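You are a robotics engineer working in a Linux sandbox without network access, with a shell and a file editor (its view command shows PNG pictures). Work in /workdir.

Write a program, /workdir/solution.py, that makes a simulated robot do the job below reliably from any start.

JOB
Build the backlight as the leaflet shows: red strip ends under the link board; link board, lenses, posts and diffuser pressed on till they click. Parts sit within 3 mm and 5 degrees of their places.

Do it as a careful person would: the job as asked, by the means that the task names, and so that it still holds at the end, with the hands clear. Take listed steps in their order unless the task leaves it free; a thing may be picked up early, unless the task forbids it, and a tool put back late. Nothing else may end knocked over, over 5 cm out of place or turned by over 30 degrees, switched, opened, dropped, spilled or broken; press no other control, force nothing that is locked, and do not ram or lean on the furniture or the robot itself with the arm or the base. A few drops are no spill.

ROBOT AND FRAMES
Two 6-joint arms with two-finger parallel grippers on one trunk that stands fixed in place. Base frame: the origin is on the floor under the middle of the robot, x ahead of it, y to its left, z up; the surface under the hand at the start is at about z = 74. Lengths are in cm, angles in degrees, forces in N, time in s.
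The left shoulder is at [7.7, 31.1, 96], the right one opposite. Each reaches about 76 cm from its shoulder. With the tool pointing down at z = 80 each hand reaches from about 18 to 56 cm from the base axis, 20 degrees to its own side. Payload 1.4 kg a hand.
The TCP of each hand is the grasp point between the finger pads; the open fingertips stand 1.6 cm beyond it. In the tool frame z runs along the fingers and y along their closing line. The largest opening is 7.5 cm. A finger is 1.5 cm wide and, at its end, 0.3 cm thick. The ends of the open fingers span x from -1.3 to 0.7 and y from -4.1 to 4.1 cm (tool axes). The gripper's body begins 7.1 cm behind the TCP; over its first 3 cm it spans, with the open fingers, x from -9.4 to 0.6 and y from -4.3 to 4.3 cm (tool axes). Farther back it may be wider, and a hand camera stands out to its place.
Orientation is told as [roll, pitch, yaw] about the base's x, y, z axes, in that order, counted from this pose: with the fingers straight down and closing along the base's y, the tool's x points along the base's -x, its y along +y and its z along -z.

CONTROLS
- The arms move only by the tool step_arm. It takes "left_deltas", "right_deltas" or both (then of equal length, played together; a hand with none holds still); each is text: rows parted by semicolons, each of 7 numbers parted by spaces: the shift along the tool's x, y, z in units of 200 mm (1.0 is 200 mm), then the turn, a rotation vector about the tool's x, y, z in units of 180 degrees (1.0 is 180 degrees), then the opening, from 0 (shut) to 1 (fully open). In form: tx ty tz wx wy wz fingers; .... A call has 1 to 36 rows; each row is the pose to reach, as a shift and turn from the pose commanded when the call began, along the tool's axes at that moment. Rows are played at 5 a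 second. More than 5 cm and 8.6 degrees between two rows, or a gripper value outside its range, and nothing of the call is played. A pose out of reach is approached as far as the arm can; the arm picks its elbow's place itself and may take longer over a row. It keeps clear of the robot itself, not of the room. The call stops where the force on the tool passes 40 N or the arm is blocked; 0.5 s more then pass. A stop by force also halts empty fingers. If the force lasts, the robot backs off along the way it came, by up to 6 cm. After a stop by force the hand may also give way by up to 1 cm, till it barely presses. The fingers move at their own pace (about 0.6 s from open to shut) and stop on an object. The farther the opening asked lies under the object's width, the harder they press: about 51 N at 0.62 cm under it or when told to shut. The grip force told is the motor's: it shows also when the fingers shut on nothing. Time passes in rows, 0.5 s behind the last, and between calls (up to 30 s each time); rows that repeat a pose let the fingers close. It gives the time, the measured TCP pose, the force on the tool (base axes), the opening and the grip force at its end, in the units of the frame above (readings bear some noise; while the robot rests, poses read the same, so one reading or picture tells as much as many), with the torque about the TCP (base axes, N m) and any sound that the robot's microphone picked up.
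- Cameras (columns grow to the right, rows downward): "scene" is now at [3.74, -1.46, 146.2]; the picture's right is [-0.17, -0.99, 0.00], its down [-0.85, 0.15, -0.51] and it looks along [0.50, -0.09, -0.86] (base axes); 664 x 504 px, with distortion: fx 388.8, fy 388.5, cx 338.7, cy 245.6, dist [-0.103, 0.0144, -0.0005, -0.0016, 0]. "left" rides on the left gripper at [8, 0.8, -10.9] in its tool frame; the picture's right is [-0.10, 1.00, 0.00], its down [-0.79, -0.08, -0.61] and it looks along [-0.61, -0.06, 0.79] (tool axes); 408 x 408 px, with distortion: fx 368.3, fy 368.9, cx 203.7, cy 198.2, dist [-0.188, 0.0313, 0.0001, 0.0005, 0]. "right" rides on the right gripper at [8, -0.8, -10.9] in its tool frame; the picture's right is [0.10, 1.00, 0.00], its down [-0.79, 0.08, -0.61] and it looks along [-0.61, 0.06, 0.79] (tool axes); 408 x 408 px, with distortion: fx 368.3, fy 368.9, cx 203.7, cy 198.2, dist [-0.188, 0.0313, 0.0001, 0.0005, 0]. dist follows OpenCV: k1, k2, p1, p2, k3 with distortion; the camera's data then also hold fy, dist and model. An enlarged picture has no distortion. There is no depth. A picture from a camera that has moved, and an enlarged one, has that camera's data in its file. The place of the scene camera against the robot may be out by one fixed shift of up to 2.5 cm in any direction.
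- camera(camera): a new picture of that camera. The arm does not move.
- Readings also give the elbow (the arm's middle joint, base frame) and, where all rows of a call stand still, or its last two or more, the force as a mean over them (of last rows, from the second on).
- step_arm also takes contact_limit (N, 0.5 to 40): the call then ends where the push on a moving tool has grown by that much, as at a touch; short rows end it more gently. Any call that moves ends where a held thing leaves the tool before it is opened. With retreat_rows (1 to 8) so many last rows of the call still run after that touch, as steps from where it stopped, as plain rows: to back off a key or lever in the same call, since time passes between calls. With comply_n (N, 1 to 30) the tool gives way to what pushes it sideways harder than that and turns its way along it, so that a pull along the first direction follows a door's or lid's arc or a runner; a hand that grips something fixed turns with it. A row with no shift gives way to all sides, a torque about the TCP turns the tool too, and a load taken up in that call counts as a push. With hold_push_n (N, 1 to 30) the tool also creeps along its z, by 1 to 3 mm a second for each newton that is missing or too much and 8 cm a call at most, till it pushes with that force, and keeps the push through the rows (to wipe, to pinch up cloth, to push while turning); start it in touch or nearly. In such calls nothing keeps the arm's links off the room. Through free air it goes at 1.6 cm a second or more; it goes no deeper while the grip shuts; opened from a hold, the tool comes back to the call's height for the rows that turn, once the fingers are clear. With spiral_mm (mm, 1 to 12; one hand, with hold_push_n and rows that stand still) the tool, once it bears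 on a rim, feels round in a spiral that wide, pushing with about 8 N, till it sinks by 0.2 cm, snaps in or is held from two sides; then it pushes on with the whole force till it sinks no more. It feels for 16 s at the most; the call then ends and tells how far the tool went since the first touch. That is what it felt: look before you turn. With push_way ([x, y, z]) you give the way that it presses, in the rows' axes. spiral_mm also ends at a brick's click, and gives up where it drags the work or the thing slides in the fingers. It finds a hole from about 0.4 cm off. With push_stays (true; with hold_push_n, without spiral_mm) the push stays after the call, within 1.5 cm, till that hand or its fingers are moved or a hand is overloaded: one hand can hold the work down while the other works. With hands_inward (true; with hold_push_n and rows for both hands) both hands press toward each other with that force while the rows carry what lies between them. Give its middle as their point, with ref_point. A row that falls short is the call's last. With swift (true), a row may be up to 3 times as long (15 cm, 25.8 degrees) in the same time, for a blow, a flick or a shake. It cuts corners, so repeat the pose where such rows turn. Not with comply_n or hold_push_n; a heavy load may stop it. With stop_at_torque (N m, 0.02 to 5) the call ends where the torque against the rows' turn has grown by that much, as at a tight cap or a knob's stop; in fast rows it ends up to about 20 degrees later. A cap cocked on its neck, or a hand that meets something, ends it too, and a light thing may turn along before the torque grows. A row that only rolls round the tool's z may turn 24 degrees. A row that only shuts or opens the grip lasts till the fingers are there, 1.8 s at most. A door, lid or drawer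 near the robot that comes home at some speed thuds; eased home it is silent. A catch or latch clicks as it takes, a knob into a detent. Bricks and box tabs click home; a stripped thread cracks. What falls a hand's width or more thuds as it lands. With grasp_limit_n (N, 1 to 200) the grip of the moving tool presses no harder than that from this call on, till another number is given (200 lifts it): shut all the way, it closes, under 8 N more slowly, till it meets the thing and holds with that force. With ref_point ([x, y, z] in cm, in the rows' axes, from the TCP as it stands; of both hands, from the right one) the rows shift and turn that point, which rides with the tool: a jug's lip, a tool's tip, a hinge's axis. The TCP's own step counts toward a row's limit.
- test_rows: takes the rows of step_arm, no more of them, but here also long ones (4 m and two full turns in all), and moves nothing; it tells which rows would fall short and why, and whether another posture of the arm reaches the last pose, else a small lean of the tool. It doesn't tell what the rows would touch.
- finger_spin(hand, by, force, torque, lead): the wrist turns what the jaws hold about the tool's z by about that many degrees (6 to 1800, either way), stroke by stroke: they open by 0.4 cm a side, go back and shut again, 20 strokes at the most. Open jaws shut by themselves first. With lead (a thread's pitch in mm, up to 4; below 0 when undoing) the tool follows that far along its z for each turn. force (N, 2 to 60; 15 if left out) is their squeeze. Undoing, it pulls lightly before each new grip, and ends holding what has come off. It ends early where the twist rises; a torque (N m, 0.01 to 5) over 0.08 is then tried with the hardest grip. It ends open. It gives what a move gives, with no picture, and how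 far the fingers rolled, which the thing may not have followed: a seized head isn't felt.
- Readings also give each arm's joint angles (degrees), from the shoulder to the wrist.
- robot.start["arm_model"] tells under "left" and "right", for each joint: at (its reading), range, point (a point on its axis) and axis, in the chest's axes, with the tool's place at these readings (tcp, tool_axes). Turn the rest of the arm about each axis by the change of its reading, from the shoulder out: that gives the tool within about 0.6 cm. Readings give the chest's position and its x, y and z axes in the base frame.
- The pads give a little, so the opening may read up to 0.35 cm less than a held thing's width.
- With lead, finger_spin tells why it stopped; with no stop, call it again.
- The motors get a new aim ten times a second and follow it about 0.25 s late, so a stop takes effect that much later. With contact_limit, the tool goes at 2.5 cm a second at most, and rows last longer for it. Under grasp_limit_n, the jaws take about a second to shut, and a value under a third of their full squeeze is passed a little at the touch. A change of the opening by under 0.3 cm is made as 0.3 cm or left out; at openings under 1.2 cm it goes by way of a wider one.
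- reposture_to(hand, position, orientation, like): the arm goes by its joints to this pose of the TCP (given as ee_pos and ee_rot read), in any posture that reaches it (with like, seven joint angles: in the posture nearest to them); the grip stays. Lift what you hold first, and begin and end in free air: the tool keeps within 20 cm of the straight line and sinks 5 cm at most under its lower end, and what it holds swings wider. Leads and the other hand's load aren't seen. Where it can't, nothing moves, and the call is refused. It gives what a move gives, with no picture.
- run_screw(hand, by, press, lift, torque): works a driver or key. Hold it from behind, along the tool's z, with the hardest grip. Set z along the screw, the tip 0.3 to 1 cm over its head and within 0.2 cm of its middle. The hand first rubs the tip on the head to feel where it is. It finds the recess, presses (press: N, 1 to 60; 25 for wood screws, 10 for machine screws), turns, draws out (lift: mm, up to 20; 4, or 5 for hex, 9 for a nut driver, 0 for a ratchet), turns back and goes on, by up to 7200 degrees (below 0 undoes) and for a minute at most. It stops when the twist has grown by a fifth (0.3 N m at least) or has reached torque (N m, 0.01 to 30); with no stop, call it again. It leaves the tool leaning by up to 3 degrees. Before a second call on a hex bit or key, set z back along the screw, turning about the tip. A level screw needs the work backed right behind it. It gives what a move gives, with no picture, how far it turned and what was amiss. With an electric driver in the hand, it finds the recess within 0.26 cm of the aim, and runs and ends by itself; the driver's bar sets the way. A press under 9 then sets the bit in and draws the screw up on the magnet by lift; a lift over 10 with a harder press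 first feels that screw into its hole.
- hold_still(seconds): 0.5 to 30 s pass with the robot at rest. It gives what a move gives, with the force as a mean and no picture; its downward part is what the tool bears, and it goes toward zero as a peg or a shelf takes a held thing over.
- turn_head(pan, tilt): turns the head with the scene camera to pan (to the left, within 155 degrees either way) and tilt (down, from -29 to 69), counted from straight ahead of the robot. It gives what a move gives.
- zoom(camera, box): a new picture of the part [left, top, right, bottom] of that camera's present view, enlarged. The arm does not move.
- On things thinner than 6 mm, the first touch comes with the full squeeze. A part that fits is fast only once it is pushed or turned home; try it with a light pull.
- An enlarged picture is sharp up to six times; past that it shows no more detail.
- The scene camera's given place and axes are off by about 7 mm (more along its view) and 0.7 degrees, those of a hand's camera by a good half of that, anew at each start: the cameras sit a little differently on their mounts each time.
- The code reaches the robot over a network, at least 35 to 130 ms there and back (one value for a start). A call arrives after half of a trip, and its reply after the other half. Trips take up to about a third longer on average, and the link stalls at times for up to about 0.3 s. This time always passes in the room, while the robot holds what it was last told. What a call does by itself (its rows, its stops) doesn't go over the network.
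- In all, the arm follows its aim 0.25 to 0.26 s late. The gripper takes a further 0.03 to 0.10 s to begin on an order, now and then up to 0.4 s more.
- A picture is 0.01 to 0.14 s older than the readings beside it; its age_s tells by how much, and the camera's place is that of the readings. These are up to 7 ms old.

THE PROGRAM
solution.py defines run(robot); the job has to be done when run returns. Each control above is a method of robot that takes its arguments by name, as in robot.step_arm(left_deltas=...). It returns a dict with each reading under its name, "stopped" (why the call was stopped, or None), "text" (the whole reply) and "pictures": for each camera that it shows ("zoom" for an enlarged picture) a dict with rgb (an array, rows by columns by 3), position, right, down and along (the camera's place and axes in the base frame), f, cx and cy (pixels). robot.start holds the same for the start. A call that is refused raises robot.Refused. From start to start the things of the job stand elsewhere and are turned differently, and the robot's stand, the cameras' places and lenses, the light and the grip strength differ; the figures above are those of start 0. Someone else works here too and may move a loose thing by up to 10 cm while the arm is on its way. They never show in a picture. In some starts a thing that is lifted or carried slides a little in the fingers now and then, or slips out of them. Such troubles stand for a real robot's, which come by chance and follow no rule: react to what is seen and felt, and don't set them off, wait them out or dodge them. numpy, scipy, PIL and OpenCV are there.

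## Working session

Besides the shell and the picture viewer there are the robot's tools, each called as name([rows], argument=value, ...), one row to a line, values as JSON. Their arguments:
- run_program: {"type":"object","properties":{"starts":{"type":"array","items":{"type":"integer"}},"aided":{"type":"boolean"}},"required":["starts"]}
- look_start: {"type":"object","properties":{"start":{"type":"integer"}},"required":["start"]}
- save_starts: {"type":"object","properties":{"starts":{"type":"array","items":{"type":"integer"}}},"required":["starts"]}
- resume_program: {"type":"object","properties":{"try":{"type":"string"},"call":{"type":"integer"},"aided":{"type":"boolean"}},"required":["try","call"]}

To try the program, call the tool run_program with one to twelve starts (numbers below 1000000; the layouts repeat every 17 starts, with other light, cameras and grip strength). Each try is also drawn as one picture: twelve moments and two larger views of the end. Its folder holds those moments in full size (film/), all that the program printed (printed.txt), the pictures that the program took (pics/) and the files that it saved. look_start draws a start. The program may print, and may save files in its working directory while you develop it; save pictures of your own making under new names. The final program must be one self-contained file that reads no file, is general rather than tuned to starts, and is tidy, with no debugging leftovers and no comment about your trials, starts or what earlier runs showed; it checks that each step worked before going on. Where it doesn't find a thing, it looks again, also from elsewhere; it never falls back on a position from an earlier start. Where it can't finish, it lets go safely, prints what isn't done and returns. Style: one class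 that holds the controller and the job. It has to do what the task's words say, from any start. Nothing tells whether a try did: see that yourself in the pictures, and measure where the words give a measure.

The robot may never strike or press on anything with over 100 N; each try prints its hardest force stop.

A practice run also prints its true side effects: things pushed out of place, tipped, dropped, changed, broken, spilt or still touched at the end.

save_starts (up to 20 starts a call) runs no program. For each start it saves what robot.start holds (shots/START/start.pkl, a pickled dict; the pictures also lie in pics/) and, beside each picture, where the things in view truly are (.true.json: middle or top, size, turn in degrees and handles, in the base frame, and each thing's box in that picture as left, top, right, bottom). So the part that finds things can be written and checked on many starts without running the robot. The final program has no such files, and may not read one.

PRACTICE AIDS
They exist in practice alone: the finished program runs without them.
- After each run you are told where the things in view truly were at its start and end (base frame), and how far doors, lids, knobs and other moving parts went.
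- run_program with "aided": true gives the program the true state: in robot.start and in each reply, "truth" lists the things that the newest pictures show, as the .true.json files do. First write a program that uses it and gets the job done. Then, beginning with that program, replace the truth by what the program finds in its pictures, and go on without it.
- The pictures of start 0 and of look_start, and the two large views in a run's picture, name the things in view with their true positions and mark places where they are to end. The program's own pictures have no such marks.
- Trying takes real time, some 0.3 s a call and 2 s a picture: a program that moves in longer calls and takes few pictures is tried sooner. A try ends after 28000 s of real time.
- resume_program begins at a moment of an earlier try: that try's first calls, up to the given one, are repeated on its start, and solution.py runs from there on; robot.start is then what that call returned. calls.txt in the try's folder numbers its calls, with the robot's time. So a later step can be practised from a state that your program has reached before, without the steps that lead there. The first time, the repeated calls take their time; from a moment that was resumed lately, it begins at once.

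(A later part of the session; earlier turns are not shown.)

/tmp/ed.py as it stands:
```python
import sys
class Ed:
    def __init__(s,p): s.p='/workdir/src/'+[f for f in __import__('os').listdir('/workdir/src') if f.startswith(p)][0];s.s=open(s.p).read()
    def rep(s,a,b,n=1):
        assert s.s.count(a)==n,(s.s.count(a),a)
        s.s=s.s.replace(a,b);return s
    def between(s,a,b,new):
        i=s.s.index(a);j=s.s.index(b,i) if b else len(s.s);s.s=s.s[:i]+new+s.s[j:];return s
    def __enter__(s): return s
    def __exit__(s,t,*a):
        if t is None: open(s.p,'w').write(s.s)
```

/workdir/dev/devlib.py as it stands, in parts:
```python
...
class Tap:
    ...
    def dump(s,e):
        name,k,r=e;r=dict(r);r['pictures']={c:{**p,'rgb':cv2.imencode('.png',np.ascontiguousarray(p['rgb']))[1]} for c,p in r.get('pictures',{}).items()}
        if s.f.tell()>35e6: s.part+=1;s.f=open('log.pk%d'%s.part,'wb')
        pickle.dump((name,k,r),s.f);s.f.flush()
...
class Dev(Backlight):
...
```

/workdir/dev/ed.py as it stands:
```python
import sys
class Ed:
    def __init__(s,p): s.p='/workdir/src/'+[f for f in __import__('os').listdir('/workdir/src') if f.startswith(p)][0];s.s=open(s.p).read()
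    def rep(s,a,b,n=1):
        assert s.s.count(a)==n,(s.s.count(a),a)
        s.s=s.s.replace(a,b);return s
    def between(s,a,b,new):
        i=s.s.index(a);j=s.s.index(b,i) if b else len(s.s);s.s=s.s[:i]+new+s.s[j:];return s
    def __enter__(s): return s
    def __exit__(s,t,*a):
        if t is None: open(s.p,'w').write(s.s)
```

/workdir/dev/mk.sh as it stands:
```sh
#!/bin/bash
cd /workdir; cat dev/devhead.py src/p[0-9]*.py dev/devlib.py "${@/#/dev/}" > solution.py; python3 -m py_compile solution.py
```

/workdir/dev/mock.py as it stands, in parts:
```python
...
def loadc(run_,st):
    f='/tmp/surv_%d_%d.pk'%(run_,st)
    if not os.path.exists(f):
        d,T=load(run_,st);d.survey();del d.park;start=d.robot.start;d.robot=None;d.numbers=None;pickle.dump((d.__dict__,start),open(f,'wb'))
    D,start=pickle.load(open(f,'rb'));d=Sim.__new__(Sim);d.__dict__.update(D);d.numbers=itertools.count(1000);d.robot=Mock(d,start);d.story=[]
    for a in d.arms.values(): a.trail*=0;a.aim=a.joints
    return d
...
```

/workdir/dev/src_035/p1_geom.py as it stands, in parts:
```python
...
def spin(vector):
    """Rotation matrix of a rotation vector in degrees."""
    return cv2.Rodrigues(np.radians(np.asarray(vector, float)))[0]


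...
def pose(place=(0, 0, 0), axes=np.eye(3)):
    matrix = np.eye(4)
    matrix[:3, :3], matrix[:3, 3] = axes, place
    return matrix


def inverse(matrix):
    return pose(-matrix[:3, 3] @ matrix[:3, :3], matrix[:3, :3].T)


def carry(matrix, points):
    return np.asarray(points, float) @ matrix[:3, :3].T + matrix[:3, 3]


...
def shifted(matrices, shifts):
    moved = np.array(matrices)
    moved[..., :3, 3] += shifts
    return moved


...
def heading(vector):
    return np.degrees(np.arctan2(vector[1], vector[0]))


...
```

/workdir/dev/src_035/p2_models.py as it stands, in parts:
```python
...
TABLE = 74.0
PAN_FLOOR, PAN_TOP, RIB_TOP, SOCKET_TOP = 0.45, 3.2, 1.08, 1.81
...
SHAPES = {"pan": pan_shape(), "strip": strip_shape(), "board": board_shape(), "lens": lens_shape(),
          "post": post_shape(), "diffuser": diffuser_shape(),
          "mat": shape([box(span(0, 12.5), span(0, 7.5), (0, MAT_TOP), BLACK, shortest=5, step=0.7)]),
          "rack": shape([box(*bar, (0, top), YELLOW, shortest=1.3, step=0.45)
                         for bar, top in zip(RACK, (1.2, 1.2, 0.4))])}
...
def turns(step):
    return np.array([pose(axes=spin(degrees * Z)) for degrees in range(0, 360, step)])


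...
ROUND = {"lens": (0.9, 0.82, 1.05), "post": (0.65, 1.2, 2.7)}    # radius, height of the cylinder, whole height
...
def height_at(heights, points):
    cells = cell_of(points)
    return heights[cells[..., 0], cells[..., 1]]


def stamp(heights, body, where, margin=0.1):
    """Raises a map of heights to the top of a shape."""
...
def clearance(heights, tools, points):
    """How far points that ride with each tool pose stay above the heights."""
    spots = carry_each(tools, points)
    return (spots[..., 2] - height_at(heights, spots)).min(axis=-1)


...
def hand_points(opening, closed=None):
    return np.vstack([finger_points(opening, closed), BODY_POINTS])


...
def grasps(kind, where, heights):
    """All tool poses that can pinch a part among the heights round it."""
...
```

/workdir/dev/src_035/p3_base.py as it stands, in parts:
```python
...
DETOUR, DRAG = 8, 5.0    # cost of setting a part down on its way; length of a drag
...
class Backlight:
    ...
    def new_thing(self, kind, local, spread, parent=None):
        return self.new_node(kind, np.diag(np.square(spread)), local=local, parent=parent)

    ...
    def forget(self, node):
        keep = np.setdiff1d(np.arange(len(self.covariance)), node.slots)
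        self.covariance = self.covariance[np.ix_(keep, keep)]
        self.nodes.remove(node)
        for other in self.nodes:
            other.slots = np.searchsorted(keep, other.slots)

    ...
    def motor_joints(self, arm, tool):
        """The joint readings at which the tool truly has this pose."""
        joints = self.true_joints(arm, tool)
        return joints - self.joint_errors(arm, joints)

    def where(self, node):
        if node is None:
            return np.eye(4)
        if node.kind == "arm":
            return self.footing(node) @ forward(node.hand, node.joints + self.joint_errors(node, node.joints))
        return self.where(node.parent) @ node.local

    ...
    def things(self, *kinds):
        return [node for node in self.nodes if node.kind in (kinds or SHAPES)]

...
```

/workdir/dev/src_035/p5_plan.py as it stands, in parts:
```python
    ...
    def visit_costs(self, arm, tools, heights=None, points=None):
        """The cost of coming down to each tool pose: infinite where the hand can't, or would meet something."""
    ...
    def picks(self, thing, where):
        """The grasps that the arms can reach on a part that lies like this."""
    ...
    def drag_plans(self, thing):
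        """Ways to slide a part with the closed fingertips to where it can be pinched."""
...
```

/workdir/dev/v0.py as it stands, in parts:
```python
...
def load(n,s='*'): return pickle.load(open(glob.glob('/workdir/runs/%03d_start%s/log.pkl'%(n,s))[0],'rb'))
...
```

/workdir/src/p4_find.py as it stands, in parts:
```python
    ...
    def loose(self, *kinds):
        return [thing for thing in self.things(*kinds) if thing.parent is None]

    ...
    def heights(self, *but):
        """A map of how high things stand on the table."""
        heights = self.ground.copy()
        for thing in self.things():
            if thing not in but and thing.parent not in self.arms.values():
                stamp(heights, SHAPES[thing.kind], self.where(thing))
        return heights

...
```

```bash
cd /workdir/dev; export PYTHONPATH=$PYTHONPATH:.; cat > n2.py <<'EOF'
"""parts touching walls: is there a pick or a drag?"""
from mock import *
import collections
def scene(run,st,kind):
    d=loadc(run,st)
    for t in d.loose('lens','post','strip','board'): d.forget(t)
    for s in d.seats:
        if s.kind==kind and (kind not in ROUND or s is [q for q in d.seats if q.kind==kind][-1]): break
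        s.thing=d.new_thing(s.kind,s.local,[.02]*6,d.pan)
    return d,s
def attitudes(kind,rng):
    yaw=spin(rng.uniform(0,360)*Z)
    roll={'lens':rng.choice([0,0,180]),'post':90,'board':rng.choice([0,0,90]),'strip':0}[kind]
    return yaw@spin(roll*Y)
def cases(run,st,kind,n,rng):
    d,seat=scene(run,st,kind);body=SHAPES[kind]
    H0=d.ground.copy()
    for t in d.things(): stamp(H0,SHAPES[t.kind],d.where(t),0.0)
    k=0
    while k<n:
        host=rng.choice(['pan','panin','mat','rack','diffuser','diffin'],p=[.35,.15,.1,.15,.2,.05])
        if host in('panin','diffin') and kind not in ROUND: continue
        T=d.things({'panin':'pan','diffin':'diffuser'}.get(host,host))
        if not T: continue
        W=d.where(T[0]);half=abs(SHAPES[T[0].kind].corners[:,:2]).max(0)
        ax=attitudes(kind,rng);i=rng.integers(2);sg=rng.choice([-1,1]);out=sg*W[:3,i]
        along=rng.uniform(-1,1)*half[1-i]*(.93 if host in('panin','diffin') else 1)
        if kind=='strip' or rng.random()<.5:    # nearly parallel to the wall
            lw=ax[:,{'post':2,'board':1,'strip':0,'lens':0}[kind]]
            ax=spin((heading(W[:3,1-i])-heading(lw)+rng.choice([0,180])+rng.normal()*8)*Z)@ax
        c=body.corners@ax.T;mid=ax@body.middle;z=TABLE+{'panin':PAN_FLOOR,'diffin':1.1}.get(host,0)
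        if host in('panin','diffin'): p=W[:3,3]+W[:3,1-i]*along+out*(half[i]-{'panin':.3,'diffin':1.16}[host]-((c-mid)@out).max()-rng.uniform(0,.2))-mid
        else: p=W[:3,3]+W[:3,1-i]*along+out*(half[i]-((c-mid)@out).min()+rng.uniform(-.05,.2))-mid
        p[2]=z-c[:,2].min();P=pose(p,ax)
        shr=body.middle+(body.points-body.middle)*.85
        if clearance(H0,P,shr)<-.05 or carry(P,body.middle)[0]>72 or carry(P,body.middle)[0]<19: continue
        if host in('pan','mat','rack','diffuser') and not height_at(d.bare,carry(P,body.middle)): continue
        k+=1;yield d,seat,host,P
if __name__=='__main__':
  rng=np.random.default_rng(1);tot=collections.Counter();fails=[];tmax=0
  for run,st in [(9,5),(9,0),(8,1),(9,3),(8,7),(9,10)]:
    for kind,n in [('post',24),('lens',16),('board',8),('strip',4)]:
        if len(sys.argv)>1 and kind not in sys.argv[1:]: continue
        for d,seat,host,P in cases(run,st,kind,n,rng):
            t=d.new_thing(kind,P,[.1]*6);t0=time.time()
            r='pick' if d.picks(t,P) else 'drag' if list(d.drag_plans(t)) else 'NONE'
            tmax=max(tmax,time.time()-t0)
            tot[kind,str(host),r]+=1
            if r=='NONE': print(run,st,kind,host,P[:3,3].round(1),'in pan frame',carry(inverse(d.where(d.pan)),carry(P,SHAPES[kind].middle)).round(1),round(P[2,2]),flush=True);fails.append((run,st,kind,P))
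            d.forget(t)
  for k in sorted({k[:2] for k in tot}): print(k,[tot[k+(r,)] for r in('pick','drag','NONE')])
  print('tmax',tmax);pickle.dump(fails,open('/tmp/fails.pk','wb'))
EOF
time python3 n2.py
```

```text
9 5 post diffuser [ 22.1 -44.1  74.7] in pan frame [ 35.3 -14.7   0.6] 0
9 5 post panin [ 37.5 -22.8  75.1] in pan frame [12.5 -0.9  1.1] 0
9 5 post panin [37.2  1.8 75.1] in pan frame [-12.4  -2.    1.1] 0
9 5 post panin [ 30.1 -14.8  75.1] in pan frame [ 5.8 -7.1  1.1] 0
9 0 post panin [ 35.4 -20.4  75.1] in pan frame [-8.4 -7.   1.1] 0
9 0 post diffuser [ 58.3 -45.4  74.7] in pan frame [ 21.5 -23.2   0.6] 0
9 0 post panin [ 54.9 -25.   75.1] in pan frame [12.2 -6.5  1.1] 0
9 0 post panin [ 33.  -12.   75.1] in pan frame [-12.4  -0.    1.1] 0
9 0 post panin [ 55.5 -22.5  75.1] in pan frame [12.3 -1.8  1.1] 0
9 0 post panin [ 55.  -23.8  75.1] in pan frame [12.3 -5.4  1.1] 0
8 1 post panin [33.1  4.4 75.1] in pan frame [-12.3   6.1   1.1] 0
8 1 post pan [58.9 -2.5 74.7] in pan frame [14.2  5.1  0.6] 0
8 1 strip pan [60.  -4.4 74. ] in pan frame [15.7  3.9  0.3] 1
9 3 post panin [ 31.5 -17.6  75.1] in pan frame [ 6.6 -7.4  1.1] 0
9 3 post panin [ 36.7 -12.6  75.1] in pan frame [ 1.2 -6.5  1.1] 0
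9 3 post pan [55.8 -9.5 74.7] in pan frame [-11.9   9.8   0.6] 0
9 3 post diffuser [ 32.4 -65.8  74.7] in pan frame [48.6 20.3  0.7] 0
8 7 post panin [44.7  1.3 75.1] in pan frame [-12.4   1.8   1.1] 0
8 7 post panin [38.1 -6.4 75.1] in pan frame [-7.  -7.3  1.1] 0
8 7 post pan [ 56.9 -20.4  74.7] in pan frame [10.7  9.8  0.6] 0
9 10 post panin [ 28.4 -19.1  75.1] in pan frame [-12.4   1.7   1.1] 0
9 10 post panin [ 41.1 -26.7  75.1] in pan frame [-0.6 -7.4  1.1] 0
9 10 post panin [ 35.9 -27.5  75.1] in pan frame [-5.  -6.8  1.1] 0
9 10 post pan [ 26.  -22.   74.7] in pan frame [-14.3  -3.3   0.7] 0
('board', 'diffuser') [11, 0, 0]
('board', 'mat') [7, 0, 0]
('board', 'pan') [21, 3, 0]
('board', 'rack') [6, 0, 0]
('lens', 'diffin') [7, 1, 0]
('lens', 'diffuser') [9, 2, 0]
('lens', 'mat') [13, 0, 0]
('lens', 'pan') [28, 12, 0]
('lens', 'panin') [12, 0, 0]
('lens', 'rack') [11, 1, 0]
('post', 'diffin') [4, 3, 0]
('post', 'diffuser') [11, 17, 3]
('post', 'mat') [19, 1, 0]
('post', 'pan') [13, 32, 4]
('post', 'panin') [1, 1, 16]
('post', 'rack') [14, 5, 0]
('strip', 'diffuser') [8, 0, 0]
('strip', 'mat') [3, 0, 0]
('strip', 'pan') [9, 1, 1]
('strip', 'rack') [2, 0, 0]
tmax 2.593921661376953
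real	1m53.033s
user	1m42.791s
sys	0m4.726s
```

```bash
cd /workdir/dev; export PYTHONPATH=$PYTHONPATH:.; grep -n "def drag_plans" -A32 ../src/p5*.py; grep -n "def drag" -A22 ../src/p6*.py; cat story.py; cat xres.py; cat devlib.py; cat devhead.py
```

```text
134:    def drag_plans(self, thing):
135-        """Ways to slide a part with the closed fingertips to where it can be pinched."""
136-        body, where, points = SHAPES[thing.kind], self.where(thing), hand_points(0)
137-        heights, all_heights, middle = self.heights(thing), self.heights(), carry(where, body.middle)
138-        for degrees in range(0, 360, 30):
139-            way = spin(degrees * Z) @ X
140-            path = np.array([shifted(where, way * length) for length in np.linspace(0.5, DRAG, 10)])
141-            if clearance(heights, path, body.points).min() < -0.15 or not height_at(self.bare, middle + DRAG * way):
142-                continue
143-            onward = min((grasp.effort for grasp in self.picks(thing, path[-1])), default=np.inf)
144-            rear = min(((middle - carry(where, body.corners)) @ way).max(), 5)
145-            for arm in self.arms.values() if np.isfinite(onward) else ():
146-                tools, costs = [], []
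147-                for lean, roll, back in itertools.product(range(-30, 67, 6), range(-90, 91, 45), (1.1, 0.5, 0.1, -0.3)):
148-                    axes = spin(heading(middle - shoulder(arm.hand)) * Z) @ spin(-lean * Y) @ spin(roll * Z) @ DOWN
149-                    tip = axes @ points[(points[:24] @ axes[2]).argmin()]
150-                    tools.append(pose(middle - (rear + back) * way - tip, axes))
151-                    costs.append(onward - 8 * back)
152-                tools = np.array(tools)
153-                tools[:, 2, 3] -= np.minimum(clearance(all_heights, tools, points),
154-                                             clearance(heights, tools, points) - 0.25)
155-                costs += self.visit_costs(arm, tools)
156-                costs += self.visit_costs(arm, shifted(tools, DRAG * way), heights, points)
157-                costs[clearance(all_heights, shifted(tools, way), points) > 0.1] = np.inf
158-                if np.isfinite(costs.min()):
159-                    hold = inverse(where) @ tools[costs.argmin()]
160-                    yield Record(arm=arm, thing=thing, way=way, cost=costs.min(), hold=hold)
108:    def drag(self, plan):
109-        """Slides a part with the closed fingertips, resting lightly on it or just behind it."""
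110-        arm, thing = plan.arm, plan.thing
111-        arm.opening = 0.0
112-        self.come_over(arm, thing, plan.hold)
113-        self.glide(arm, shifted(self.where(thing) @ plan.hold, Z))
114-        self.look_at(arm, thing, self.where(thing)[:3, 3])
115-        start = self.where(thing) @ plan.hold
116-        self.setbacks.append(start)
117-        self.forget(thing)
118-        self.up_to_date = False
119-        self.glide(arm, start, 0.5, free=False)
120-        self.push(arm, 2)
121-        load = self.loaded(arm, 2)
122-        path = [self.motor_joints(arm, shifted(start, length * plan.way)) + load
123-                for length in np.linspace(1, DRAG + 1, 6)]
124-        self.play(arm, self.rows_along(arm, path, 0.15))
125-        self.lift(arm)
126-
127-    def press(self, arm, hardest):
128-        """Presses down, harder and harder, till something clicks. Tells whether it did."""
129-        before, force = self.clicks, 8.0
130-        while True:
import sys,re,glob
for a in sys.argv[1:]:
    r,ss=a.split(':')
    for s in ss.split(','):
        o=[]
        for l in open(glob.glob('/workdir/runs/%03d_start%s/dev.txt'%(int(r),s))[0]):
            w=l.split()
            if len(w)<3 or not w[0].isdigit(): o.append('!'+l.strip()[:80]);continue
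            n,t,k=w[:3]
            if k=='====': o.append('\n %s%s@%s/%ss'%(w[5][0].upper(),w[4],n,t))
            elif k=='pick': o.append('%s'%w[4][0].upper())
            elif k=='put': o.append('v')
            elif k=='NOTE': o.append('<%s:%s>'%(n,' '.join(w[3:]).replace('the ','')[:38]))
            elif k=='DRAG': o.append('DRAG%s'%n)
            elif k=='SURVEY': o.append('sv'+('M' if w[4]=='True' else '')+''.join(w[5:]).replace('{}','').replace("'",''))
            elif k=='HEARD': o.append('*' if w[3]=='snap' else '(%s %s)'%(n,' '.join(w[3:])))
            elif k=='push': o.append('p'+w[3])
            elif k in('PRESS','TIME'): o.append(k)
        x=' '.join(o);x=re.sub(r'p(\d+) (?=p\d|\* p\d)','',x);x=re.sub(r'\n (\S+) (\S) \* (p\d+) (?=\n)',r' \1\2\3',x)
        print('==',s,x)
Dev.limit=900
_fp=Dev.find_pan
def find_pan(s,plan):
    first=s.pan is None
    r=_fp(s,plan)
    if first:
        P=s.where(s.pan);n=0
        for seat in s.seats[:2]:
            w=carry(P,seat.local[:3,3])
            th=s.new_thing('strip',seat.local.copy(),[.02]*6,s.pan)
            if s.observe(plan,th,least=.75): seat.thing=th
            else: s.forget(th)
    return r
Dev.find_pan=find_pan
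_gb=Dev.get_bearings
def gb(s):
    for a in s.arms.values(): a.aim_known=False
    _gb(s)
Dev.get_bearings=gb
def fill(s,seat):
    s.log('==== SEAT',sum(x.thing is not None for x in s.seats),seat.kind);Backlight.fill(s,seat)
    raise TimeUp()
Dev.fill=fill

import pickle,time,traceback,zlib
np.set_printoptions(precision=2,suppress=True,linewidth=200)
NAMES={'backlight pan':'pan','light strip':'strip','frosted lens':'lens','support post':'post','link board':'board','framed diffuser':'diffuser'}
class Tap:
    def __init__(s,robot):
        s._r=robot;s.start=robot.start;s.Refused=robot.Refused;s.n=0;s.f=open('log.pk','wb');s.truth=[];s.part=0
        if len(s.start.get('pictures',{}))<3:
            s.start=dict(robot.hold_still(seconds=.5));s.start['pictures']={c:robot.camera(camera=c)['pictures'][c] for c in('scene','left','right')}
        s.dump(('start',{},s.start))
    def dump(s,e):
        name,k,r=e;r=dict(r);r['pictures']={c:{**p,'rgb':cv2.imencode('.png',np.ascontiguousarray(p['rgb']))[1]} for c,p in r.get('pictures',{}).items()}
        if s.f.tell()>35e6: s.part+=1;s.f=open('log.pk%d'%s.part,'wb')
        pickle.dump((name,k,r),s.f);s.f.flush()
    def __getattr__(s,name):
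        def call(**k):
            r=getattr(s._r,name)(**k);s.n+=1;s.dump((name,k,r))
            if r.get('pictures'):
                T=r.get('truth',[]);s.truth=T['things'] if isinstance(T,dict) else T
            return r
        return call
LOG=open('dev.txt','w',buffering=1) if not os.environ.get('OFFLINE') else None
def say(*a): print(*a,file=LOG)
def true_pose(t):
    k=NAMES[t['name']];return pose(t['centre'],spin((t['yaw']+(180 if k=='post' and t['tilt']>45 else 0))*Z)@spin((90 if t['tilt']>60 else 0)*Y))@pose((0,0,-t['size'][2]/2))
def fmt(x):
    if isinstance(x,(float,np.floating)): return '%.2f'%x
    if isinstance(x,(tuple,list)): return '('+' '.join(fmt(y) for y in x)+')'
    if isinstance(x,np.ndarray): return '['+' '.join('%.2f'%y for y in x.ravel())+']'
    return str(x)
class TimeUp(Exception): pass
class Dev(Backlight):
    limit=2300;stop_after=None;prefill=0
    def log(s,*a):
        if a[0] not in('guess','blot','peak') or s.robot.n>12: say(s.robot.n,'%.0f'%s.reply['time_s'],*map(fmt,a))
    def note(s,t):
        s.log('NOTE',str(t))
        if isinstance(t,Exception) and not isinstance(t,RuntimeError): say('TRACE',traceback.format_exc());print('TRACE',repr(t))
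    def call(s,c,**k):
        if s.reply['time_s']>s.limit: raise TimeUp()
        r=Backlight.call(s,c,**k)
        if r.get('heard'): s.log('HEARD',r['heard'])
        return r
    def tru(s,thing):
        """true and estimated middle, in the pan's frame"""
        T=[t for t in s.robot.truth if NAMES.get(t['name'])==thing.kind];P=[t for t in s.robot.truth if 'pan' in t['name']]
        if P: s.tp=true_pose(P[0])
        if not T or not hasattr(s,'tp') or not s.pan: return ''
        c=SHAPES[thing.kind].corners;m=carry(s.tp@inverse(s.where(s.pan))@s.where(thing),(c.min(0)+c.max(0))/2)
        t=min(T,key=lambda t:norm(m-t['centre']))
        return 'err %s tilt %.0f/%d'%(fmt(m-t['centre']),angle(s.where(thing)[:3,2],Z),t['tilt'])
    def check_hold(s,arm,pic):
        r=Backlight.check_hold(s,arm,pic);s.log('  true',s.tru(arm.grasp.thing));return r
    def find_pan(s,plan):
        r=Backlight.find_pan(s,plan)
        for seat in s.seats[:s.prefill]: seat.thing=s.new_thing(seat.kind,seat.local.copy(),[.02]*6,s.pan)
        s.prefill=0;return r
    def survey(s):
        r=Backlight.survey(s);s.log('SURVEY moved',r,{k:s.missing(k) for k in COUNT if s.missing(k)});return r
    def observe(s,picture,node,doubt=0,least=0.62,**finger):
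        s.last=None;r=Backlight.observe(s,picture,node,doubt,least,**finger);f=s.last
        if r is False or (r and f.surprise>12 and least>0): s.log('   obs',r,node.kind,node.number,s.where(node)[:3,3],f.share,f.count,'s%.0f'%f.surprise)
        return r
    def compare(s,*a,**k): s.last=Backlight.compare(s,*a,**k);return s.last
    def grip(s,arm,o,rows=4):
        if o==0 and getattr(s,'target',None) is not None and s.target in s.nodes: s.log('  target',s.tru(s.target))
        return Backlight.grip(s,arm,o,rows)
    def pick(s,g): s.target=g.thing;Backlight.pick(s,g);s.target=None
    def drag(s,p): s.log('DRAG',p.thing.kind,p.arm.hand,s.where(p.thing)[:3,3],p.way,p.cost);Backlight.drag(s,p)
    def press_on(s,spot): s.log('PRESS',spot);r=Backlight.press_on(s,spot);s.view_of_pan();s.log('  true',[(t['centre'],t['tilt']) for t in s.robot.truth if t['name'] in('framed diffuser','backlight pan')]);return r
    def fill(s,seat):
        s.log('==== SEAT',sum(x.thing is not None for x in s.seats),seat.kind);Backlight.fill(s,seat)
def run(robot):
    d=Dev(Tap(robot))
    try: d.build()
    except TimeUp: d.log('TIME UP')
    except Exception: say(traceback.format_exc());print(traceback.format_exc()[-300:])
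    print('filled',sum(x.thing is not None for x in d.seats),'t',d.reply['time_s'])
import os
os.environ.setdefault('OPENBLAS_NUM_THREADS','1')
```

```bash
cd /workdir; grep -l DRAG runs/*/dev.txt | head -30; grep -h -A14 DRAG runs/0{26,27,29,32,33}*/dev.txt | cut -c1-170 | head -80; grep -n "self.log('pick\|self.log(\"pick" -B1 -A2 src/p6*.py; grep -h " pick post" runs/0{18,26,27,29,32,33}*/dev.txt | cut -c1-150 | head -5
```

```text
runs/013_start0/dev.txt
runs/015_start17/dev.txt
runs/016_start17/dev.txt
runs/016_start22/dev.txt
runs/016_start26/dev.txt
runs/016_start27/dev.txt
runs/016_start30/dev.txt
runs/018_start19/dev.txt
runs/018_start29/dev.txt
runs/018_start34/dev.txt
runs/026_start36/dev.txt
runs/026_start43/dev.txt
runs/026_start44/dev.txt
runs/026_start47/dev.txt
runs/027_start51/dev.txt
runs/027_start53/dev.txt
runs/027_start61/dev.txt
runs/027_start63/dev.txt
runs/029_start68/dev.txt
runs/029_start70/dev.txt
runs/029_start78/dev.txt
runs/032_start85/dev.txt
runs/032_start94/dev.txt
runs/032_start95/dev.txt
runs/032_start97/dev.txt
runs/032_start98/dev.txt
runs/033_start102/dev.txt
runs/033_start104/dev.txt
runs/033_start112/dev.txt
runs/033_start114/dev.txt
103 160 DRAG board left [71.83 16.08 74.00] [0.00 1.00 0.00] 7.64
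118 183 peak board 0.72
118 183 guess board [72.31 20.32 74.00] 0.00 0.86
118 183 guess board [71.85 19.88 74.80] 90.53 0.34
118 183 guess board [71.79 20.47 74.80] 90.53 0.30
118 183 guess board [71.84 20.18 75.07] 180.00 0.27
118 183 SURVEY moved False {}
118 183 pick board left [72.06 20.37 74.00] 8.91 13.50 1.60 [0.00 4.68 1.83] 36.17 False
127 198 at grasp [-0.03 0.09 -0.05 0.26 0.09 0.09]
127 198   target err [0.37 -0.11 -0.13] tilt 0/0
128 200 width 1.52 [0.05 0.09 0.03 -0.27 0.07 0.08]
130 202 hold ((0.96 81 2) (0.96 81 1)) [0.07 0.00 -0.01 -0.41 0.37 -0.31]
130 202   true err [0.46 0.00 -0.17] tilt 0/1
130 202 holding 4.67 None
132 205 hold ((0.77 82 2) (0.76 81 1)) [0.00 -0.00 0.02 0.12 -0.22 0.13]
--
557 765 DRAG post left [73.75 17.90 74.61] [-0.87 -0.50 0.00] 13.16
574 791 blot 0.84 3.55
574 791 guess post [69.21 16.42 74.66] 90.00 0.93
574 791 SURVEY moved False {}
574 791 pick post left [69.02 16.31 74.63] 9.10 35.45 2.70 [-1.05 -0.78 1.35] 42.01 False
581 802 at grasp [0.07 0.03 0.05 0.06 0.41 -0.16]
582 802   target err [-0.20 0.20 0.05] tilt 90/90
583 804 width 2.62 [-0.11 0.08 0.01 0.15 0.93 0.07]
585 805 hold ((1.00 68 1) (1.00 72 0)) [-0.08 0.00 -0.04 0.47 1.52 0.21]
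585 805   true err [-0.25 0.22 0.06] tilt 90/90
585 805 holding inf (18.33 37.06 1 [32.55 -5.05 74.65])
587 822 hold ((0.91 68 0) (0.93 68 0)) [0.00 -0.01 0.01 -0.23 0.08 -0.05]
587 822   true err [-0.06 -0.12 0.11] tilt 90/90
591 828 put [0.02 0.04 0.08 0.02 -0.07 0.10]
594 831 pick post right [32.56 -5.06 74.65] 3.05 26.68 1.30 [-0.75 -0.94 1.11] 36.00 False
--
341 513 DRAG lens left [76.29 14.76 74.01] [-1.00 0.00 0.00] 16.62
357 540 blot 0.83 2.78
357 540 guess lens [70.75 15.01 74.00] 0.00 0.86
357 540 guess lens [70.80 15.03 75.05] 180.00 0.52
357 540 guess lens [70.34 15.48 74.90] 90.00 0.33
357 540 guess lens [70.51 14.39 74.90] 90.00 0.35
357 540 guess post [71.74 15.17 74.66] 90.00 0.36
357 540 guess post [69.57 14.81 74.65] 90.00 0.55
357 540 guess post [70.24 14.89 74.00] 0.00 0.44
357 540 SURVEY moved False {}
357 540 pick lens left [70.54 14.98 74.00] 5.48 18.61 1.80 [-0.61 0.13 1.80] 42.34 False
365 554 at grasp [-0.02 0.09 -0.06 -0.14 -0.09 0.15]
366 554   target err [0.07 0.03 -0.01] tilt 1/0
367 556 width 1.65 [0.17 0.11 0.08 0.43 0.09 0.41]
369 558 hold ((0.91 33 1) (0.92 35 1)) [0.16 0.01 0.06 0.43 1.45 -0.22]
--
506 750 DRAG post left [71.66 25.73 74.66] [-0.87 0.50 0.00] 10.88
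522 776 blot 0.79 3.32
522 776 guess post [70.41 19.25 74.66] 90.00 0.89
522 776 guess post [68.23 19.03 74.65] 90.00 0.69
522 776 guess post [68.91 19.02 74.00] 0.00 0.44
522 776 guess lens [69.41 19.17 74.00] 0.00 0.52
522 776 guess lens [69.46 19.18 75.05] 180.00 0.32
522 776 guess lens [69.04 19.62 74.90] 90.00 0.54
522 776 guess lens [69.15 18.52 74.90] 90.00 0.50
522 776 SURVEY moved False {}
522 776 pick post left [70.10 19.18 74.63] 4.23 19.26 1.30 [-1.14 0.16 1.22] 42.00 False
530 790 at grasp [-0.13 -0.09 -0.09 -0.13 0.23 -0.11]
531 790   target err [0.10 0.00 0.01] tilt 90/90
532 791 width 1.17 [0.09 -0.10 -0.05 0.44 0.17 -0.25]
534 793 hold ((0.96 71 0) (0.95 73 0)) [0.05 0.00 -0.06 0.15 0.75 0.08]
--
526 712 DRAG post left [67.38 -1.35 74.64] [-0.87 -0.50 0.00] 12.38
542 738    obs False diffuser 17 [47.69 -57.60 73.95] 0.51 256 s28
542 738 peak diffuser 0.97
542 738 guess diffuser [47.37 -57.89 74.00] 0.00 0.96
542 738 blot 0.82 3.35
542 738 guess post [64.42 0.12 74.66] 90.00 0.65
542 738 guess post [64.59 -2.06 74.65] 90.00 1.00
542 738 SURVEY moved False {}
542 738 DRAG post right [64.48 -2.00 74.64] [-0.50 0.87 0.00] 8.74
557 764 blot 0.82 3.41
557 764 guess post [63.05 3.98 74.66] 90.00 0.68
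557 764 guess post [61.70 2.24 74.65] 90.00 0.95
557 764 SURVEY moved False {}
557 764 pick post left [61.73 2.32 74.65] 8.54 35.90 2.70 [-1.26 0.33 1.35] 36.02 False
566 780 at grasp [0.07 -0.04 0.15 0.01 -0.31 -0.05]
567 780   target err [-0.02 -0.01 0.05] tilt 90/90
419 524 pick post right [27.73 8.42 74.56] 3.92 19.29 1.30 [-1.17 -0.17 1.14] 36.00 False
442 563 pick post right [35.98 -51.93 74.00] 0.28 0.62 1.30 [-0.00 -0.02 1.77] 0.27 False
473 601 pick post left [55.17 31.41 75.20] 2.85 19.22 1.30 [-1.19 0.14 1.12] 36.00 False
494 630 pick post right [30.48 10.17 74.00] 0.87 1.26 1.30 [-0.02 0.01 1.77] 0.12 False
520 666 pick post left [68.61 32.07 74.69] 9.02 35.97 2.70 [-1.02 0.82 1.35] 42.00 False
```

```bash
cd /workdir/dev; export PYTHONPATH=$PYTHONPATH:.; python3 - <<'EOF'
from ed import Ed
import glob
print(glob.glob('/workdir/src/*'))
with Ed('p2') as e:
    e.rep('''        return [(height / 2 * Z - (radius - 0.17) * up, level, up, 2 * radius, 0.18, 0),
                (whole / 2 * Z - (radius - 0.17) * side, Z, side, whole, 0.1, 5)]
''','''        lengthwise = [(whole / 2 * Z - (radius - 0.17) * side + off * level, spin(skew * side) @ Z, side, whole, 0.1,
                       5 + 12 * abs(off) + abs(skew) / 3)    # off its middle and askew where it lies against a wall
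                      for off, skew in itertools.product((0, -0.35, 0.35), (0, -12, 12)) if kind == "post" or not off]
        return [(height / 2 * Z - (radius - 0.17) * up, level, up, 2 * radius, 0.18, 0), *lengthwise]
''')
with Ed('p5') as e:
    e.rep('''        for degrees in range(0, 360, 30):
            way = spin(degrees * Z) @ X
            path = np.array([shifted(where, way * length) for length in np.linspace(0.5, DRAG, 10)])
            if clearance(heights, path, body.points).min() < -0.15 or not height_at(self.bare, middle + DRAG * way):
                continue
''','''        core = body.middle + (body.points - body.middle) * (1 - 0.6 / np.ptp(body.corners, axis=0))    # it may graze
        for degrees in range(0, 360, 15):
            way = spin(degrees * Z) @ X
            path = np.array([shifted(where, way * length) for length in np.linspace(0.5, DRAG, 10)])
            if clearance(heights, path, core).min() < 0 or not height_at(self.bare, middle + DRAG * way):
                continue
''')
EOF
time python3 n2.py
```

```text
['/workdir/src/p6_handle.py', '/workdir/src/p5_plan.py', '/workdir/src/p3_base.py', '/workdir/src/p4_find.py', '/workdir/src/p2_models.py', '/workdir/src/p7_job.py', '/workdir/src/p1_geom.py']
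9 5 post panin [37.2  1.8 75.1] in pan frame [-12.4  -2.    1.1] 0
9 0 post panin [ 35.4 -20.4  75.1] in pan frame [-8.4 -7.   1.1] 0
9 0 post panin [ 33.  -12.   75.1] in pan frame [-12.4  -0.    1.1] 0
8 1 post panin [33.1  4.4 75.1] in pan frame [-12.3   6.1   1.1] 0
8 1 strip pan [60.  -4.4 74. ] in pan frame [15.7  3.9  0.3] 1
9 3 post panin [ 36.7 -12.6  75.1] in pan frame [ 1.2 -6.5  1.1] 0
9 3 post pan [55.8 -9.5 74.7] in pan frame [-11.9   9.8   0.6] 0
8 7 post panin [44.7  1.3 75.1] in pan frame [-12.4   1.8   1.1] 0
9 10 post panin [ 28.4 -19.1  75.1] in pan frame [-12.4   1.7   1.1] 0
9 10 post panin [ 35.9 -27.5  75.1] in pan frame [-5.  -6.8  1.1] 0
9 10 post pan [ 26.  -22.   74.7] in pan frame [-14.3  -3.3   0.7] 0
('board', 'diffuser') [11, 0, 0]
('board', 'mat') [7, 0, 0]
('board', 'pan') [21, 3, 0]
('board', 'rack') [6, 0, 0]
('lens', 'diffin') [7, 1, 0]
('lens', 'diffuser') [9, 2, 0]
('lens', 'mat') [13, 0, 0]
('lens', 'pan') [28, 12, 0]
('lens', 'panin') [12, 0, 0]
('lens', 'rack') [11, 1, 0]
('post', 'diffin') [7, 0, 0]
('post', 'diffuser') [23, 8, 0]
('post', 'mat') [20, 0, 0]
('post', 'pan') [28, 19, 2]
('post', 'panin') [7, 3, 8]
('post', 'rack') [17, 2, 0]
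('strip', 'diffuser') [8, 0, 0]
('strip', 'mat') [3, 0, 0]
('strip', 'pan') [9, 1, 1]
('strip', 'rack') [2, 0, 0]
tmax 6.1067588329315186
real	1m51.715s
user	1m46.271s
sys	0m5.241s
```

```bash
cd /workdir/dev; export PYTHONPATH=$PYTHONPATH:.; cat > n3.py <<'EOF'
from n2 import *
for run,st,kind,P in pickle.load(open('/tmp/fails.pk','rb')):
    d,seat=scene(run,st,kind);t=d.new_thing(kind,P,[.1]*6);body=SHAPES[kind];H=d.heights(t);middle=carry(P,body.middle)
    core = body.middle + (body.points - body.middle) * (1 - 0.6 / np.ptp(body.corners, axis=0))
    o=[]
    for deg in range(0,360,15):
        way=spin(deg*Z)@X;path=np.array([shifted(P,way*l) for l in np.linspace(.5,DRAG,10)])
        c=clearance(H,path,core);free=np.argmax(np.r_[c,-1]<0)*.5
        if free>=1: o.append('%d:%.1f%s%s'%(deg,free,'' if height_at(d.bare,middle+free*way) else 'B','p' if d.picks(t,shifted(P,free*way)) else ''))
    print(run,st,kind,P[:3,3].round(1),carry(inverse(d.where(d.pan)),middle).round(1),'pan yaw',round(heading(d.where(d.pan)[:3,0])),'ax',round(heading(P[:3,2 if kind=='post' else 0])),'grasps',len(grasps(kind,P,H)),' '.join(o))
EOF
python3 n3.py
```

```text
9 5 post [37.2  1.8 75.1] [-12.4  -2.    1.1] pan yaw -92 ax 165 grasps 0 0:5.0 165:1.5 180:4.5
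9 0 post [ 35.4 -20.4  75.1] [-8.4 -7.   1.1] pan yaw -16 ax -161 grasps 0 0:3.5 15:1.5 30:1.0 45:1.0 60:1.0 75:1.0 90:1.0 105:1.0 120:1.0 135:2.0 150:3.5 165:3.5 345:5.0
9 0 post [ 33.  -12.   75.1] [-12.4  -0.    1.1] pan yaw -16 ax -118 grasps 0 75:5.0 255:5.0
8 1 post [33.1  4.4 75.1] [-12.3   6.1   1.1] pan yaw -18 ax 65 grasps 0 0:2.0 15:1.0 30:1.0 240:1.0 255:3.5 345:5.0
8 1 strip [60.  -4.4 74. ] [15.7  3.9  0.3] pan yaw -18 ax -114 grasps 0 240:1.0
9 3 post [ 36.7 -12.6  75.1] [ 1.2 -6.5  1.1] pan yaw -123 ax 175 grasps 2 45:1.0 60:5.0 75:1.5p 225:2.0p 240:5.0 255:1.5
9 3 post [55.8 -9.5 74.7] [-11.9   9.8   0.6] pan yaw -123 ax -53 grasps 0 0:5.0 15:5.0 30:5.0 45:5.0 60:5.0 75:1.0 225:1.0 240:5.0 255:5.0 270:5.0 285:5.0 300:5.0 315:5.0 330:5.0 345:5.0
8 7 post [44.7  1.3 75.1] [-12.4   1.8   1.1] pan yaw -80 ax 17 grasps 0 0:1.0 15:2.5 180:1.0 195:2.0
9 10 post [ 28.4 -19.1  75.1] [-12.4   1.7   1.1] pan yaw 1 ax 103 grasps 0 90:5.0 105:1.5 270:5.0
9 10 post [ 35.9 -27.5  75.1] [-5.  -6.8  1.1] pan yaw 1 ax 104 grasps 0 0:5.0 15:1.5p 30:1.0p 165:1.0p 180:5.0 195:1.0 345:1.0
9 10 post [ 26.  -22.   74.7] [-14.3  -3.3   0.7] pan yaw 1 ax -75 grasps 18 75:1.0 90:5.0 105:5.0p 120:5.0Bp 135:5.0Bp 150:5.0Bp 165:5.0Bp 180:5.0Bp 195:5.0Bp 210:5.0Bp 225:5.0Bp 240:5.0Bp 255:5.0p 270:5.0 285:1.5
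```

```bash
cd /workdir/dev; export PYTHONPATH=$PYTHONPATH:.; python3 - <<'EOF'
from ed import Ed
with Ed('p5') as e:
    e.between('    def drag_plans(self, thing):','            rear = min(','''    def drag_length(self, thing, way, heights):
        """How far to slide a part along a way toward a place where it can be pinched, and the cost of going on."""
        body, where = SHAPES[thing.kind], self.where(thing)
        core = body.middle + (body.points - body.middle) * (1 - 0.6 / np.ptp(body.corners, axis=0))    # it may graze
        for length, cost in ((DRAG, 0), (0.3 * DRAG, 20), (2 * DRAG, 20)):
            path = np.array([shifted(where, way * step) for step in np.arange(length, 0, -0.4)])
            if clearance(heights, path, core).min() > 0 and height_at(self.bare, carry(path[0], body.middle)):
                efforts = [grasp.effort for grasp in self.picks(thing, path[0])]
                if efforts:
                    return min(length, DRAG), cost + min(efforts)
        return 0, np.inf

    def drag_plans(self, thing):
        """Ways to slide a part with the closed fingertips to where it can be pinched."""
        body, where, points = SHAPES[thing.kind], self.where(thing), hand_points(0)
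        heights, all_heights, middle = self.heights(thing), self.heights(), carry(where, body.middle)
        for way in turns(15)[:, :3, 0]:
            length, onward = self.drag_length(thing, way, heights)
''')
    e.rep('self.visit_costs(arm, shifted(tools, DRAG * way), heights, points)','self.visit_costs(arm, shifted(tools, length * way), heights, points)')
    e.rep('yield Record(arm=arm, thing=thing, way=way, cost=costs.min(), hold=hold)','yield Record(arm=arm, thing=thing, way=way, length=length, cost=costs.min(), hold=hold)')
with Ed('p6') as e:
    e.rep('''        path = [self.motor_joints(arm, shifted(start, length * plan.way)) + load
                for length in np.linspace(1, DRAG + 1, 6)]
''','''        path = [self.motor_joints(arm, shifted(start, part * plan.length * plan.way)) + load
                for part in np.linspace(0.2, 1.2, 6)]
''')
EOF
time python3 n2.py; python3 n3.py
```

```text
9 5 post panin [37.2  1.8 75.1] in pan frame [-12.4  -2.    1.1] 0
9 0 post panin [ 35.4 -20.4  75.1] in pan frame [-8.4 -7.   1.1] 0
9 0 post panin [ 33.  -12.   75.1] in pan frame [-12.4  -0.    1.1] 0
8 1 strip pan [60.  -4.4 74. ] in pan frame [15.7  3.9  0.3] 1
9 3 post panin [ 36.7 -12.6  75.1] in pan frame [ 1.2 -6.5  1.1] 0
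8 7 post panin [44.7  1.3 75.1] in pan frame [-12.4   1.8   1.1] 0
9 10 post panin [ 28.4 -19.1  75.1] in pan frame [-12.4   1.7   1.1] 0
('board', 'diffuser') [11, 0, 0]
('board', 'mat') [7, 0, 0]
('board', 'pan') [21, 3, 0]
('board', 'rack') [6, 0, 0]
('lens', 'diffin') [7, 1, 0]
('lens', 'diffuser') [9, 2, 0]
('lens', 'mat') [13, 0, 0]
('lens', 'pan') [28, 12, 0]
('lens', 'panin') [12, 0, 0]
('lens', 'rack') [11, 1, 0]
('post', 'diffin') [7, 0, 0]
('post', 'diffuser') [23, 8, 0]
('post', 'mat') [20, 0, 0]
('post', 'pan') [28, 21, 0]
('post', 'panin') [7, 5, 6]
('post', 'rack') [17, 2, 0]
('strip', 'diffuser') [8, 0, 0]
('strip', 'mat') [3, 0, 0]
('strip', 'pan') [9, 1, 1]
('strip', 'rack') [2, 0, 0]
tmax 4.609762191772461
9 5 post [37.2  1.8 75.1] [-12.4  -2.    1.1] pan yaw -92 ax 165 grasps 0 0:5.0 165:1.5 180:4.5
9 0 post [ 35.4 -20.4  75.1] [-8.4 -7.   1.1] pan yaw -16 ax -161 grasps 0 0:3.5 15:1.5 30:1.0 45:1.0 60:1.0 75:1.0 90:1.0 105:1.0 120:1.0 135:2.0 150:3.5 165:3.5 345:5.0
9 0 post [ 33.  -12.   75.1] [-12.4  -0.    1.1] pan yaw -16 ax -118 grasps 0 75:5.0 255:5.0
8 1 strip [60.  -4.4 74. ] [15.7  3.9  0.3] pan yaw -18 ax -114 grasps 0 240:1.0
9 3 post [ 36.7 -12.6  75.1] [ 1.2 -6.5  1.1] pan yaw -123 ax 175 grasps 2 45:1.0 60:5.0 75:1.5p 225:2.0p 240:5.0 255:1.5
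8 7 post [44.7  1.3 75.1] [-12.4   1.8   1.1] pan yaw -80 ax 17 grasps 0 0:1.0 15:2.5 180:1.0 195:2.0
9 10 post [ 28.4 -19.1  75.1] [-12.4   1.7   1.1] pan yaw 1 ax 103 grasps 0 90:5.0 105:1.5 270:5.0
real	2m40.427s
user	2m34.366s
sys	0m5.911s
```

```bash
cd /workdir/dev; export PYTHONPATH=$PYTHONPATH:.; cat > xres2.py <<'EOF'

Dev.prefill=13
_gb=Dev.get_bearings
def gb(s):
    for a in s.arms.values(): a.aim_known=False
    _gb(s)
Dev.get_bearings=gb
EOF
bash mk.sh xres2.py; sed -n 535,548p ../runs/034_start124/calls.txt; grep -n "self.log" ../src/p6*.py | head -5
```

```text
535 783.5 s zoom
536 784.9 s step_arm
537 786.6 s step_arm
538 791.2 s step_arm
539 793.1 s step_arm
540 798.8 s step_arm
541 798.9 s zoom
542 799.1 s zoom
543 799.3 s zoom
544 799.5 s zoom
545 799.6 s zoom
546 799.8 s zoom
547 804.9 s step_arm
548 805.0 s camera
40:        self.log("at grasp", twist_to(goal(), self.where(arm)))
50:        self.log("width", width, offset)
71:        self.log("hold", [(round(fit.share, 2), fit.count, round(fit.surprise)) for fit in fits],
98:        self.log("put", miss)
133:            self.log("push", force, self.reply[arm.hand + "_ft_force"], self.clicks - before)
```

resume_program(try="034_start124", call=540, aided=true)

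```text
start 124: the program ran to its end; ended at 1087 s after 185 calls; force stops 0; side effects: none; picture: runs/035_start124/film.png
truly, at the start (base frame, cm): backlight pan middle [38.2, -7.8, 75.6], turned -91.0 degrees; light strip middle [19.6, 19.0, 75.6], turned -89.0 degrees; light strip middle [25.0, 19.1, 75.6], turned -89.0 degrees; link board middle [51.0, 17.7, 75.0], turned 80.0 degrees; frosted lens middle [53.0, 23.6, 74.5], turned -76.0 degrees; frosted lens middle [25.5, 1.6, 74.5], turned -151.0 degrees; frosted lens middle [54.7, -5.1, 74.5], turned -29.0 degrees; frosted lens middle [24.3, -9.3, 74.5], turned 10.0 degrees; frosted lens middle [49.8, 1.3, 74.5], turned 169.0 degrees; frosted lens middle [32.0, 25.7, 74.5], turned -161.0 degrees; frosted lens middle [32.0, 12.8, 74.5], turned 8.0 degrees; frosted lens middle [58.8, 33.2, 74.5], turned 128.0 degrees; support post middle [30.0, 34.8, 74.6], turned 22.0 degrees; support post middle [36.1, 6.5, 74.6], turned -88.0 degrees; support post middle [46.3, 39.3, 74.6], turned 77.0 degrees; framed diffuser middle [37.6, -40.7, 75.0], turned -177.0 degrees
truly, at the end (base frame, cm): backlight pan middle [38.1, -7.9, 75.6], turned -91.0 degrees; light strip middle [33.9, -7.8, 75.4], turned -91.0 degrees; light strip middle [42.3, -8.0, 75.4], turned -91.0 degrees; link board middle [38.3, 2.9, 76.3], turned 89.0 degrees; frosted lens middle [42.5, -2.0, 75.8], turned -22.0 degrees; support post middle [38.0, -16.5, 75.8], turned 116.0 degrees; framed diffuser middle [38.1, -7.9, 77.4], turned -91.0 degrees; strip rest middle [22.3, 19.0, 74.6], turned -89.0 degrees; parts board middle [42.5, 20.9, 74.3], turned -90.0 degrees
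filled 15 t 1087.1
```

```bash
cd /workdir; ls runs | tail -3; python3 dev/story.py 35:124; grep -v "guess\|blot\|peak" runs/035_start124/dev.txt | cut -c1-170 | head -70
```

```text
034_start129
034_start130
035_start124
== 124 svM sv 
 P13@30/852s L <32:post needs another grasp> R v R v R p8.00 p14.00 * p20.00 sv 
 D14@119/1006s R PRESS p8.00 p14.00 * p20.00 <181:backlight is built>
7 802 SURVEY moved True {}
15 827    obs False board 14 [38.60 3.06 75.82] 0.58 44 s0
21 843    obs False lens 21 [34.69 -11.94 75.26] 0.61 32 s0
30 852 SURVEY moved False {}
30 852 ==== SEAT 13 post
30 852 pick post left [41.96 6.53 74.46] 13.44 41.79 2.70 [-1.29 -0.32 1.35] 12.00 False
32 862 NOTE the post needs another grasp
34 866 pick post right [41.93 6.52 74.61] 18.90 44.84 2.70 [-1.21 -0.14 1.34] 6.10 False
45 895 at grasp [-0.07 -0.07 0.02 -0.07 0.09 -0.21]
46 895   target err [-0.03 0.07 -0.00] tilt 90/90
47 897 width 2.67 [0.06 0.07 0.02 -0.07 0.06 0.21]
50 903 hold ((1.00 70 1) (1.00 69 1)) [0.10 -0.00 -0.05 0.01 0.07 -0.61]
50 903   true err [-0.01 -0.15 0.10] tilt 90/90
50 903 holding inf (18.24 37.18 1 [34.00 -57.10 74.65])
52 918 hold ((0.87 70 1) (0.86 71 1)) [-0.02 0.00 0.05 0.08 0.02 -0.05]
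52 918   true err [-0.25 -0.49 0.13] tilt 90/89
56 924 put [-0.07 0.13 0.07 0.13 0.05 0.01]
59 928 pick post right [33.81 -56.91 74.65] 3.20 26.84 1.30 [-1.17 0.28 1.11] 36.00 False
69 944 at grasp [0.18 -0.12 0.07 -0.06 -0.26 0.02]
70 944   target err [-0.27 -0.26 0.04] tilt 90/90
71 946 width 1.17 [-0.17 0.21 0.05 -0.28 -0.17 0.14]
73 948 hold ((0.96 75 1) (0.96 75 0)) [-0.12 0.02 0.09 0.24 0.06 0.32]
73 948   true err [-0.30 -0.45 0.04] tilt 90/90
73 948 holding inf (7.62 8.26 0 [32.00 -58.00 74.00])
75 953 hold ((0.97 75 1) (0.97 76 0)) [0.01 -0.01 -0.00 -0.05 0.00 -0.07]
75 953   true err [-0.26 -0.20 0.13] tilt 18/19
79 959 put [0.15 -0.03 0.21 -0.10 -0.24 0.07]
82 962 pick post right [32.10 -58.32 74.00] 0.27 0.64 1.30 [-0.00 -0.02 1.77] 0.10 False
89 972 at grasp [-0.12 0.07 0.01 0.39 0.24 -0.05]
90 972   target err [-0.27 -0.31 0.07] tilt 0/0
91 974 width 1.17 [0.14 -0.00 -0.02 -0.15 0.44 0.04]
93 976 hold ((0.93 68 1) (0.93 68 0)) [0.09 0.01 -0.06 0.03 0.33 -0.00]
93 976   true err [-0.30 -0.30 0.11] tilt 1/0
93 976 holding 0.36 None
95 980 hold ((0.73 68 0) (0.73 68 0)) [0.01 -0.00 0.01 -0.00 -0.24 -0.00]
95 980   true err [-0.13 -0.17 0.07] tilt 0/0
95 980 seat ((pan 0.96 150 8) (strip 0.96 83 7) (strip 0.96 59 5) (lens 0.97 37 2) (lens 1.00 37 2) (lens 0.93 27 4) (lens 0.87 36 4) (lens 0.77 31 4) (post 0.91 38 3) (p
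97 982 hold ((0.91 68 0) (0.93 68 0)) [-0.00 0.00 -0.01 -0.04 0.13 0.00]
97 982   true err [0.04 -0.01 -0.02] tilt 1/1
97 982 seat ((pan 0.87 54 3) (strip 0.94 34 2) (lens 0.95 24 1))
99 984 hold ((0.93 68 0) (0.91 68 0)) [-0.00 0.00 -0.00 -0.01 0.25 0.00]
99 984   true err [-0.01 -0.06 0.07] tilt 1/1
99 984 seat ((pan 0.86 49 1) (strip 0.83 30 1) (strip 1.00 25 1))
99 984 miss 0.52 [-0.06 -0.04 0.00 -0.10 -0.06 -0.00]
101 986 hold ((0.87 68 0) (0.88 68 0)) [0.00 -0.00 -0.00 -0.00 0.02 -0.00]
101 986   true err [0.02 0.02 -0.02] tilt 1/1
101 986 seat ((pan 0.83 46 2) (strip 0.82 28 5) (strip 0.96 27 4))
101 986 miss 0.44 [0.04 -0.00 0.00 0.00 -0.28 -0.00]
102 988 down [-0.17 -0.11 0.50 -0.20 0.47 0.10]
103 988 hold ((0.86 68 1) (0.87 66 0)) [0.01 0.00 -0.01 0.02 -0.55 0.00]
103 988   true err [-0.02 -0.00 0.01] tilt 0/0
103 988 seat ((pan 0.83 36 1) (strip 0.76 25 1) (strip 1.00 31 1) (lens 0.96 29 2))
103 988 seen down [-0.16 -0.12 0.51 -0.05 -0.05 0.13]
104 990 down [0.00 0.05 0.25 0.25 -0.50 0.19]
105 990 hold ((0.85 68 0) (0.84 68 0)) [0.00 0.00 -0.01 0.02 -0.25 0.00]
105 990   true err [-0.06 0.05 0.05] tilt 1/1
105 990 seat ((pan 0.83 30 2) (strip 0.69 26 5) (strip 0.89 28 4) (lens 0.87 26 7))
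105 990 seen down [0.05 0.01 0.25 0.27 -0.80 0.17]
106 993 push 8.00 (-0.30 -0.30 9.30) 0
107 995 push 14.00 (-0.10 -0.70 17.00) 0
108 997 HEARD snap
108 997 push 20.00 (-0.30 0.10 23.80) 1
118 1006 SURVEY moved False {}
119 1006 inspect ((s 0.99 117 2) (s 0.96 127 3) (b 0.82 193 0) (l 1.00 50 1) (l 1.00 50 0) (l 0.98 49 0) (l 0.98 50 0) (l 0.98 48 1) (l 0.99 48 1) (l 1.00 35 1) (l 1.00 4
119 1006 ==== SEAT 14 diffuser
119 1006 pick diffuser right [38.72 -40.54 73.89] 0.24 0.94 1.16 [0.02 8.32 2.85] 0.15 False
126 1018 at grasp [0.01 -0.05 0.03 -0.05 0.10 -0.06]
126 1018   target err [0.17 -0.08 -0.11] tilt 0/0
127 1020 width 1.15 [-0.01 -0.05 -0.03 0.05 0.10 0.06]
129 1021 hold ((0.96 27 1) (0.96 28 0)) [-0.07 0.01 -0.06 0.07 1.06 0.08]
```

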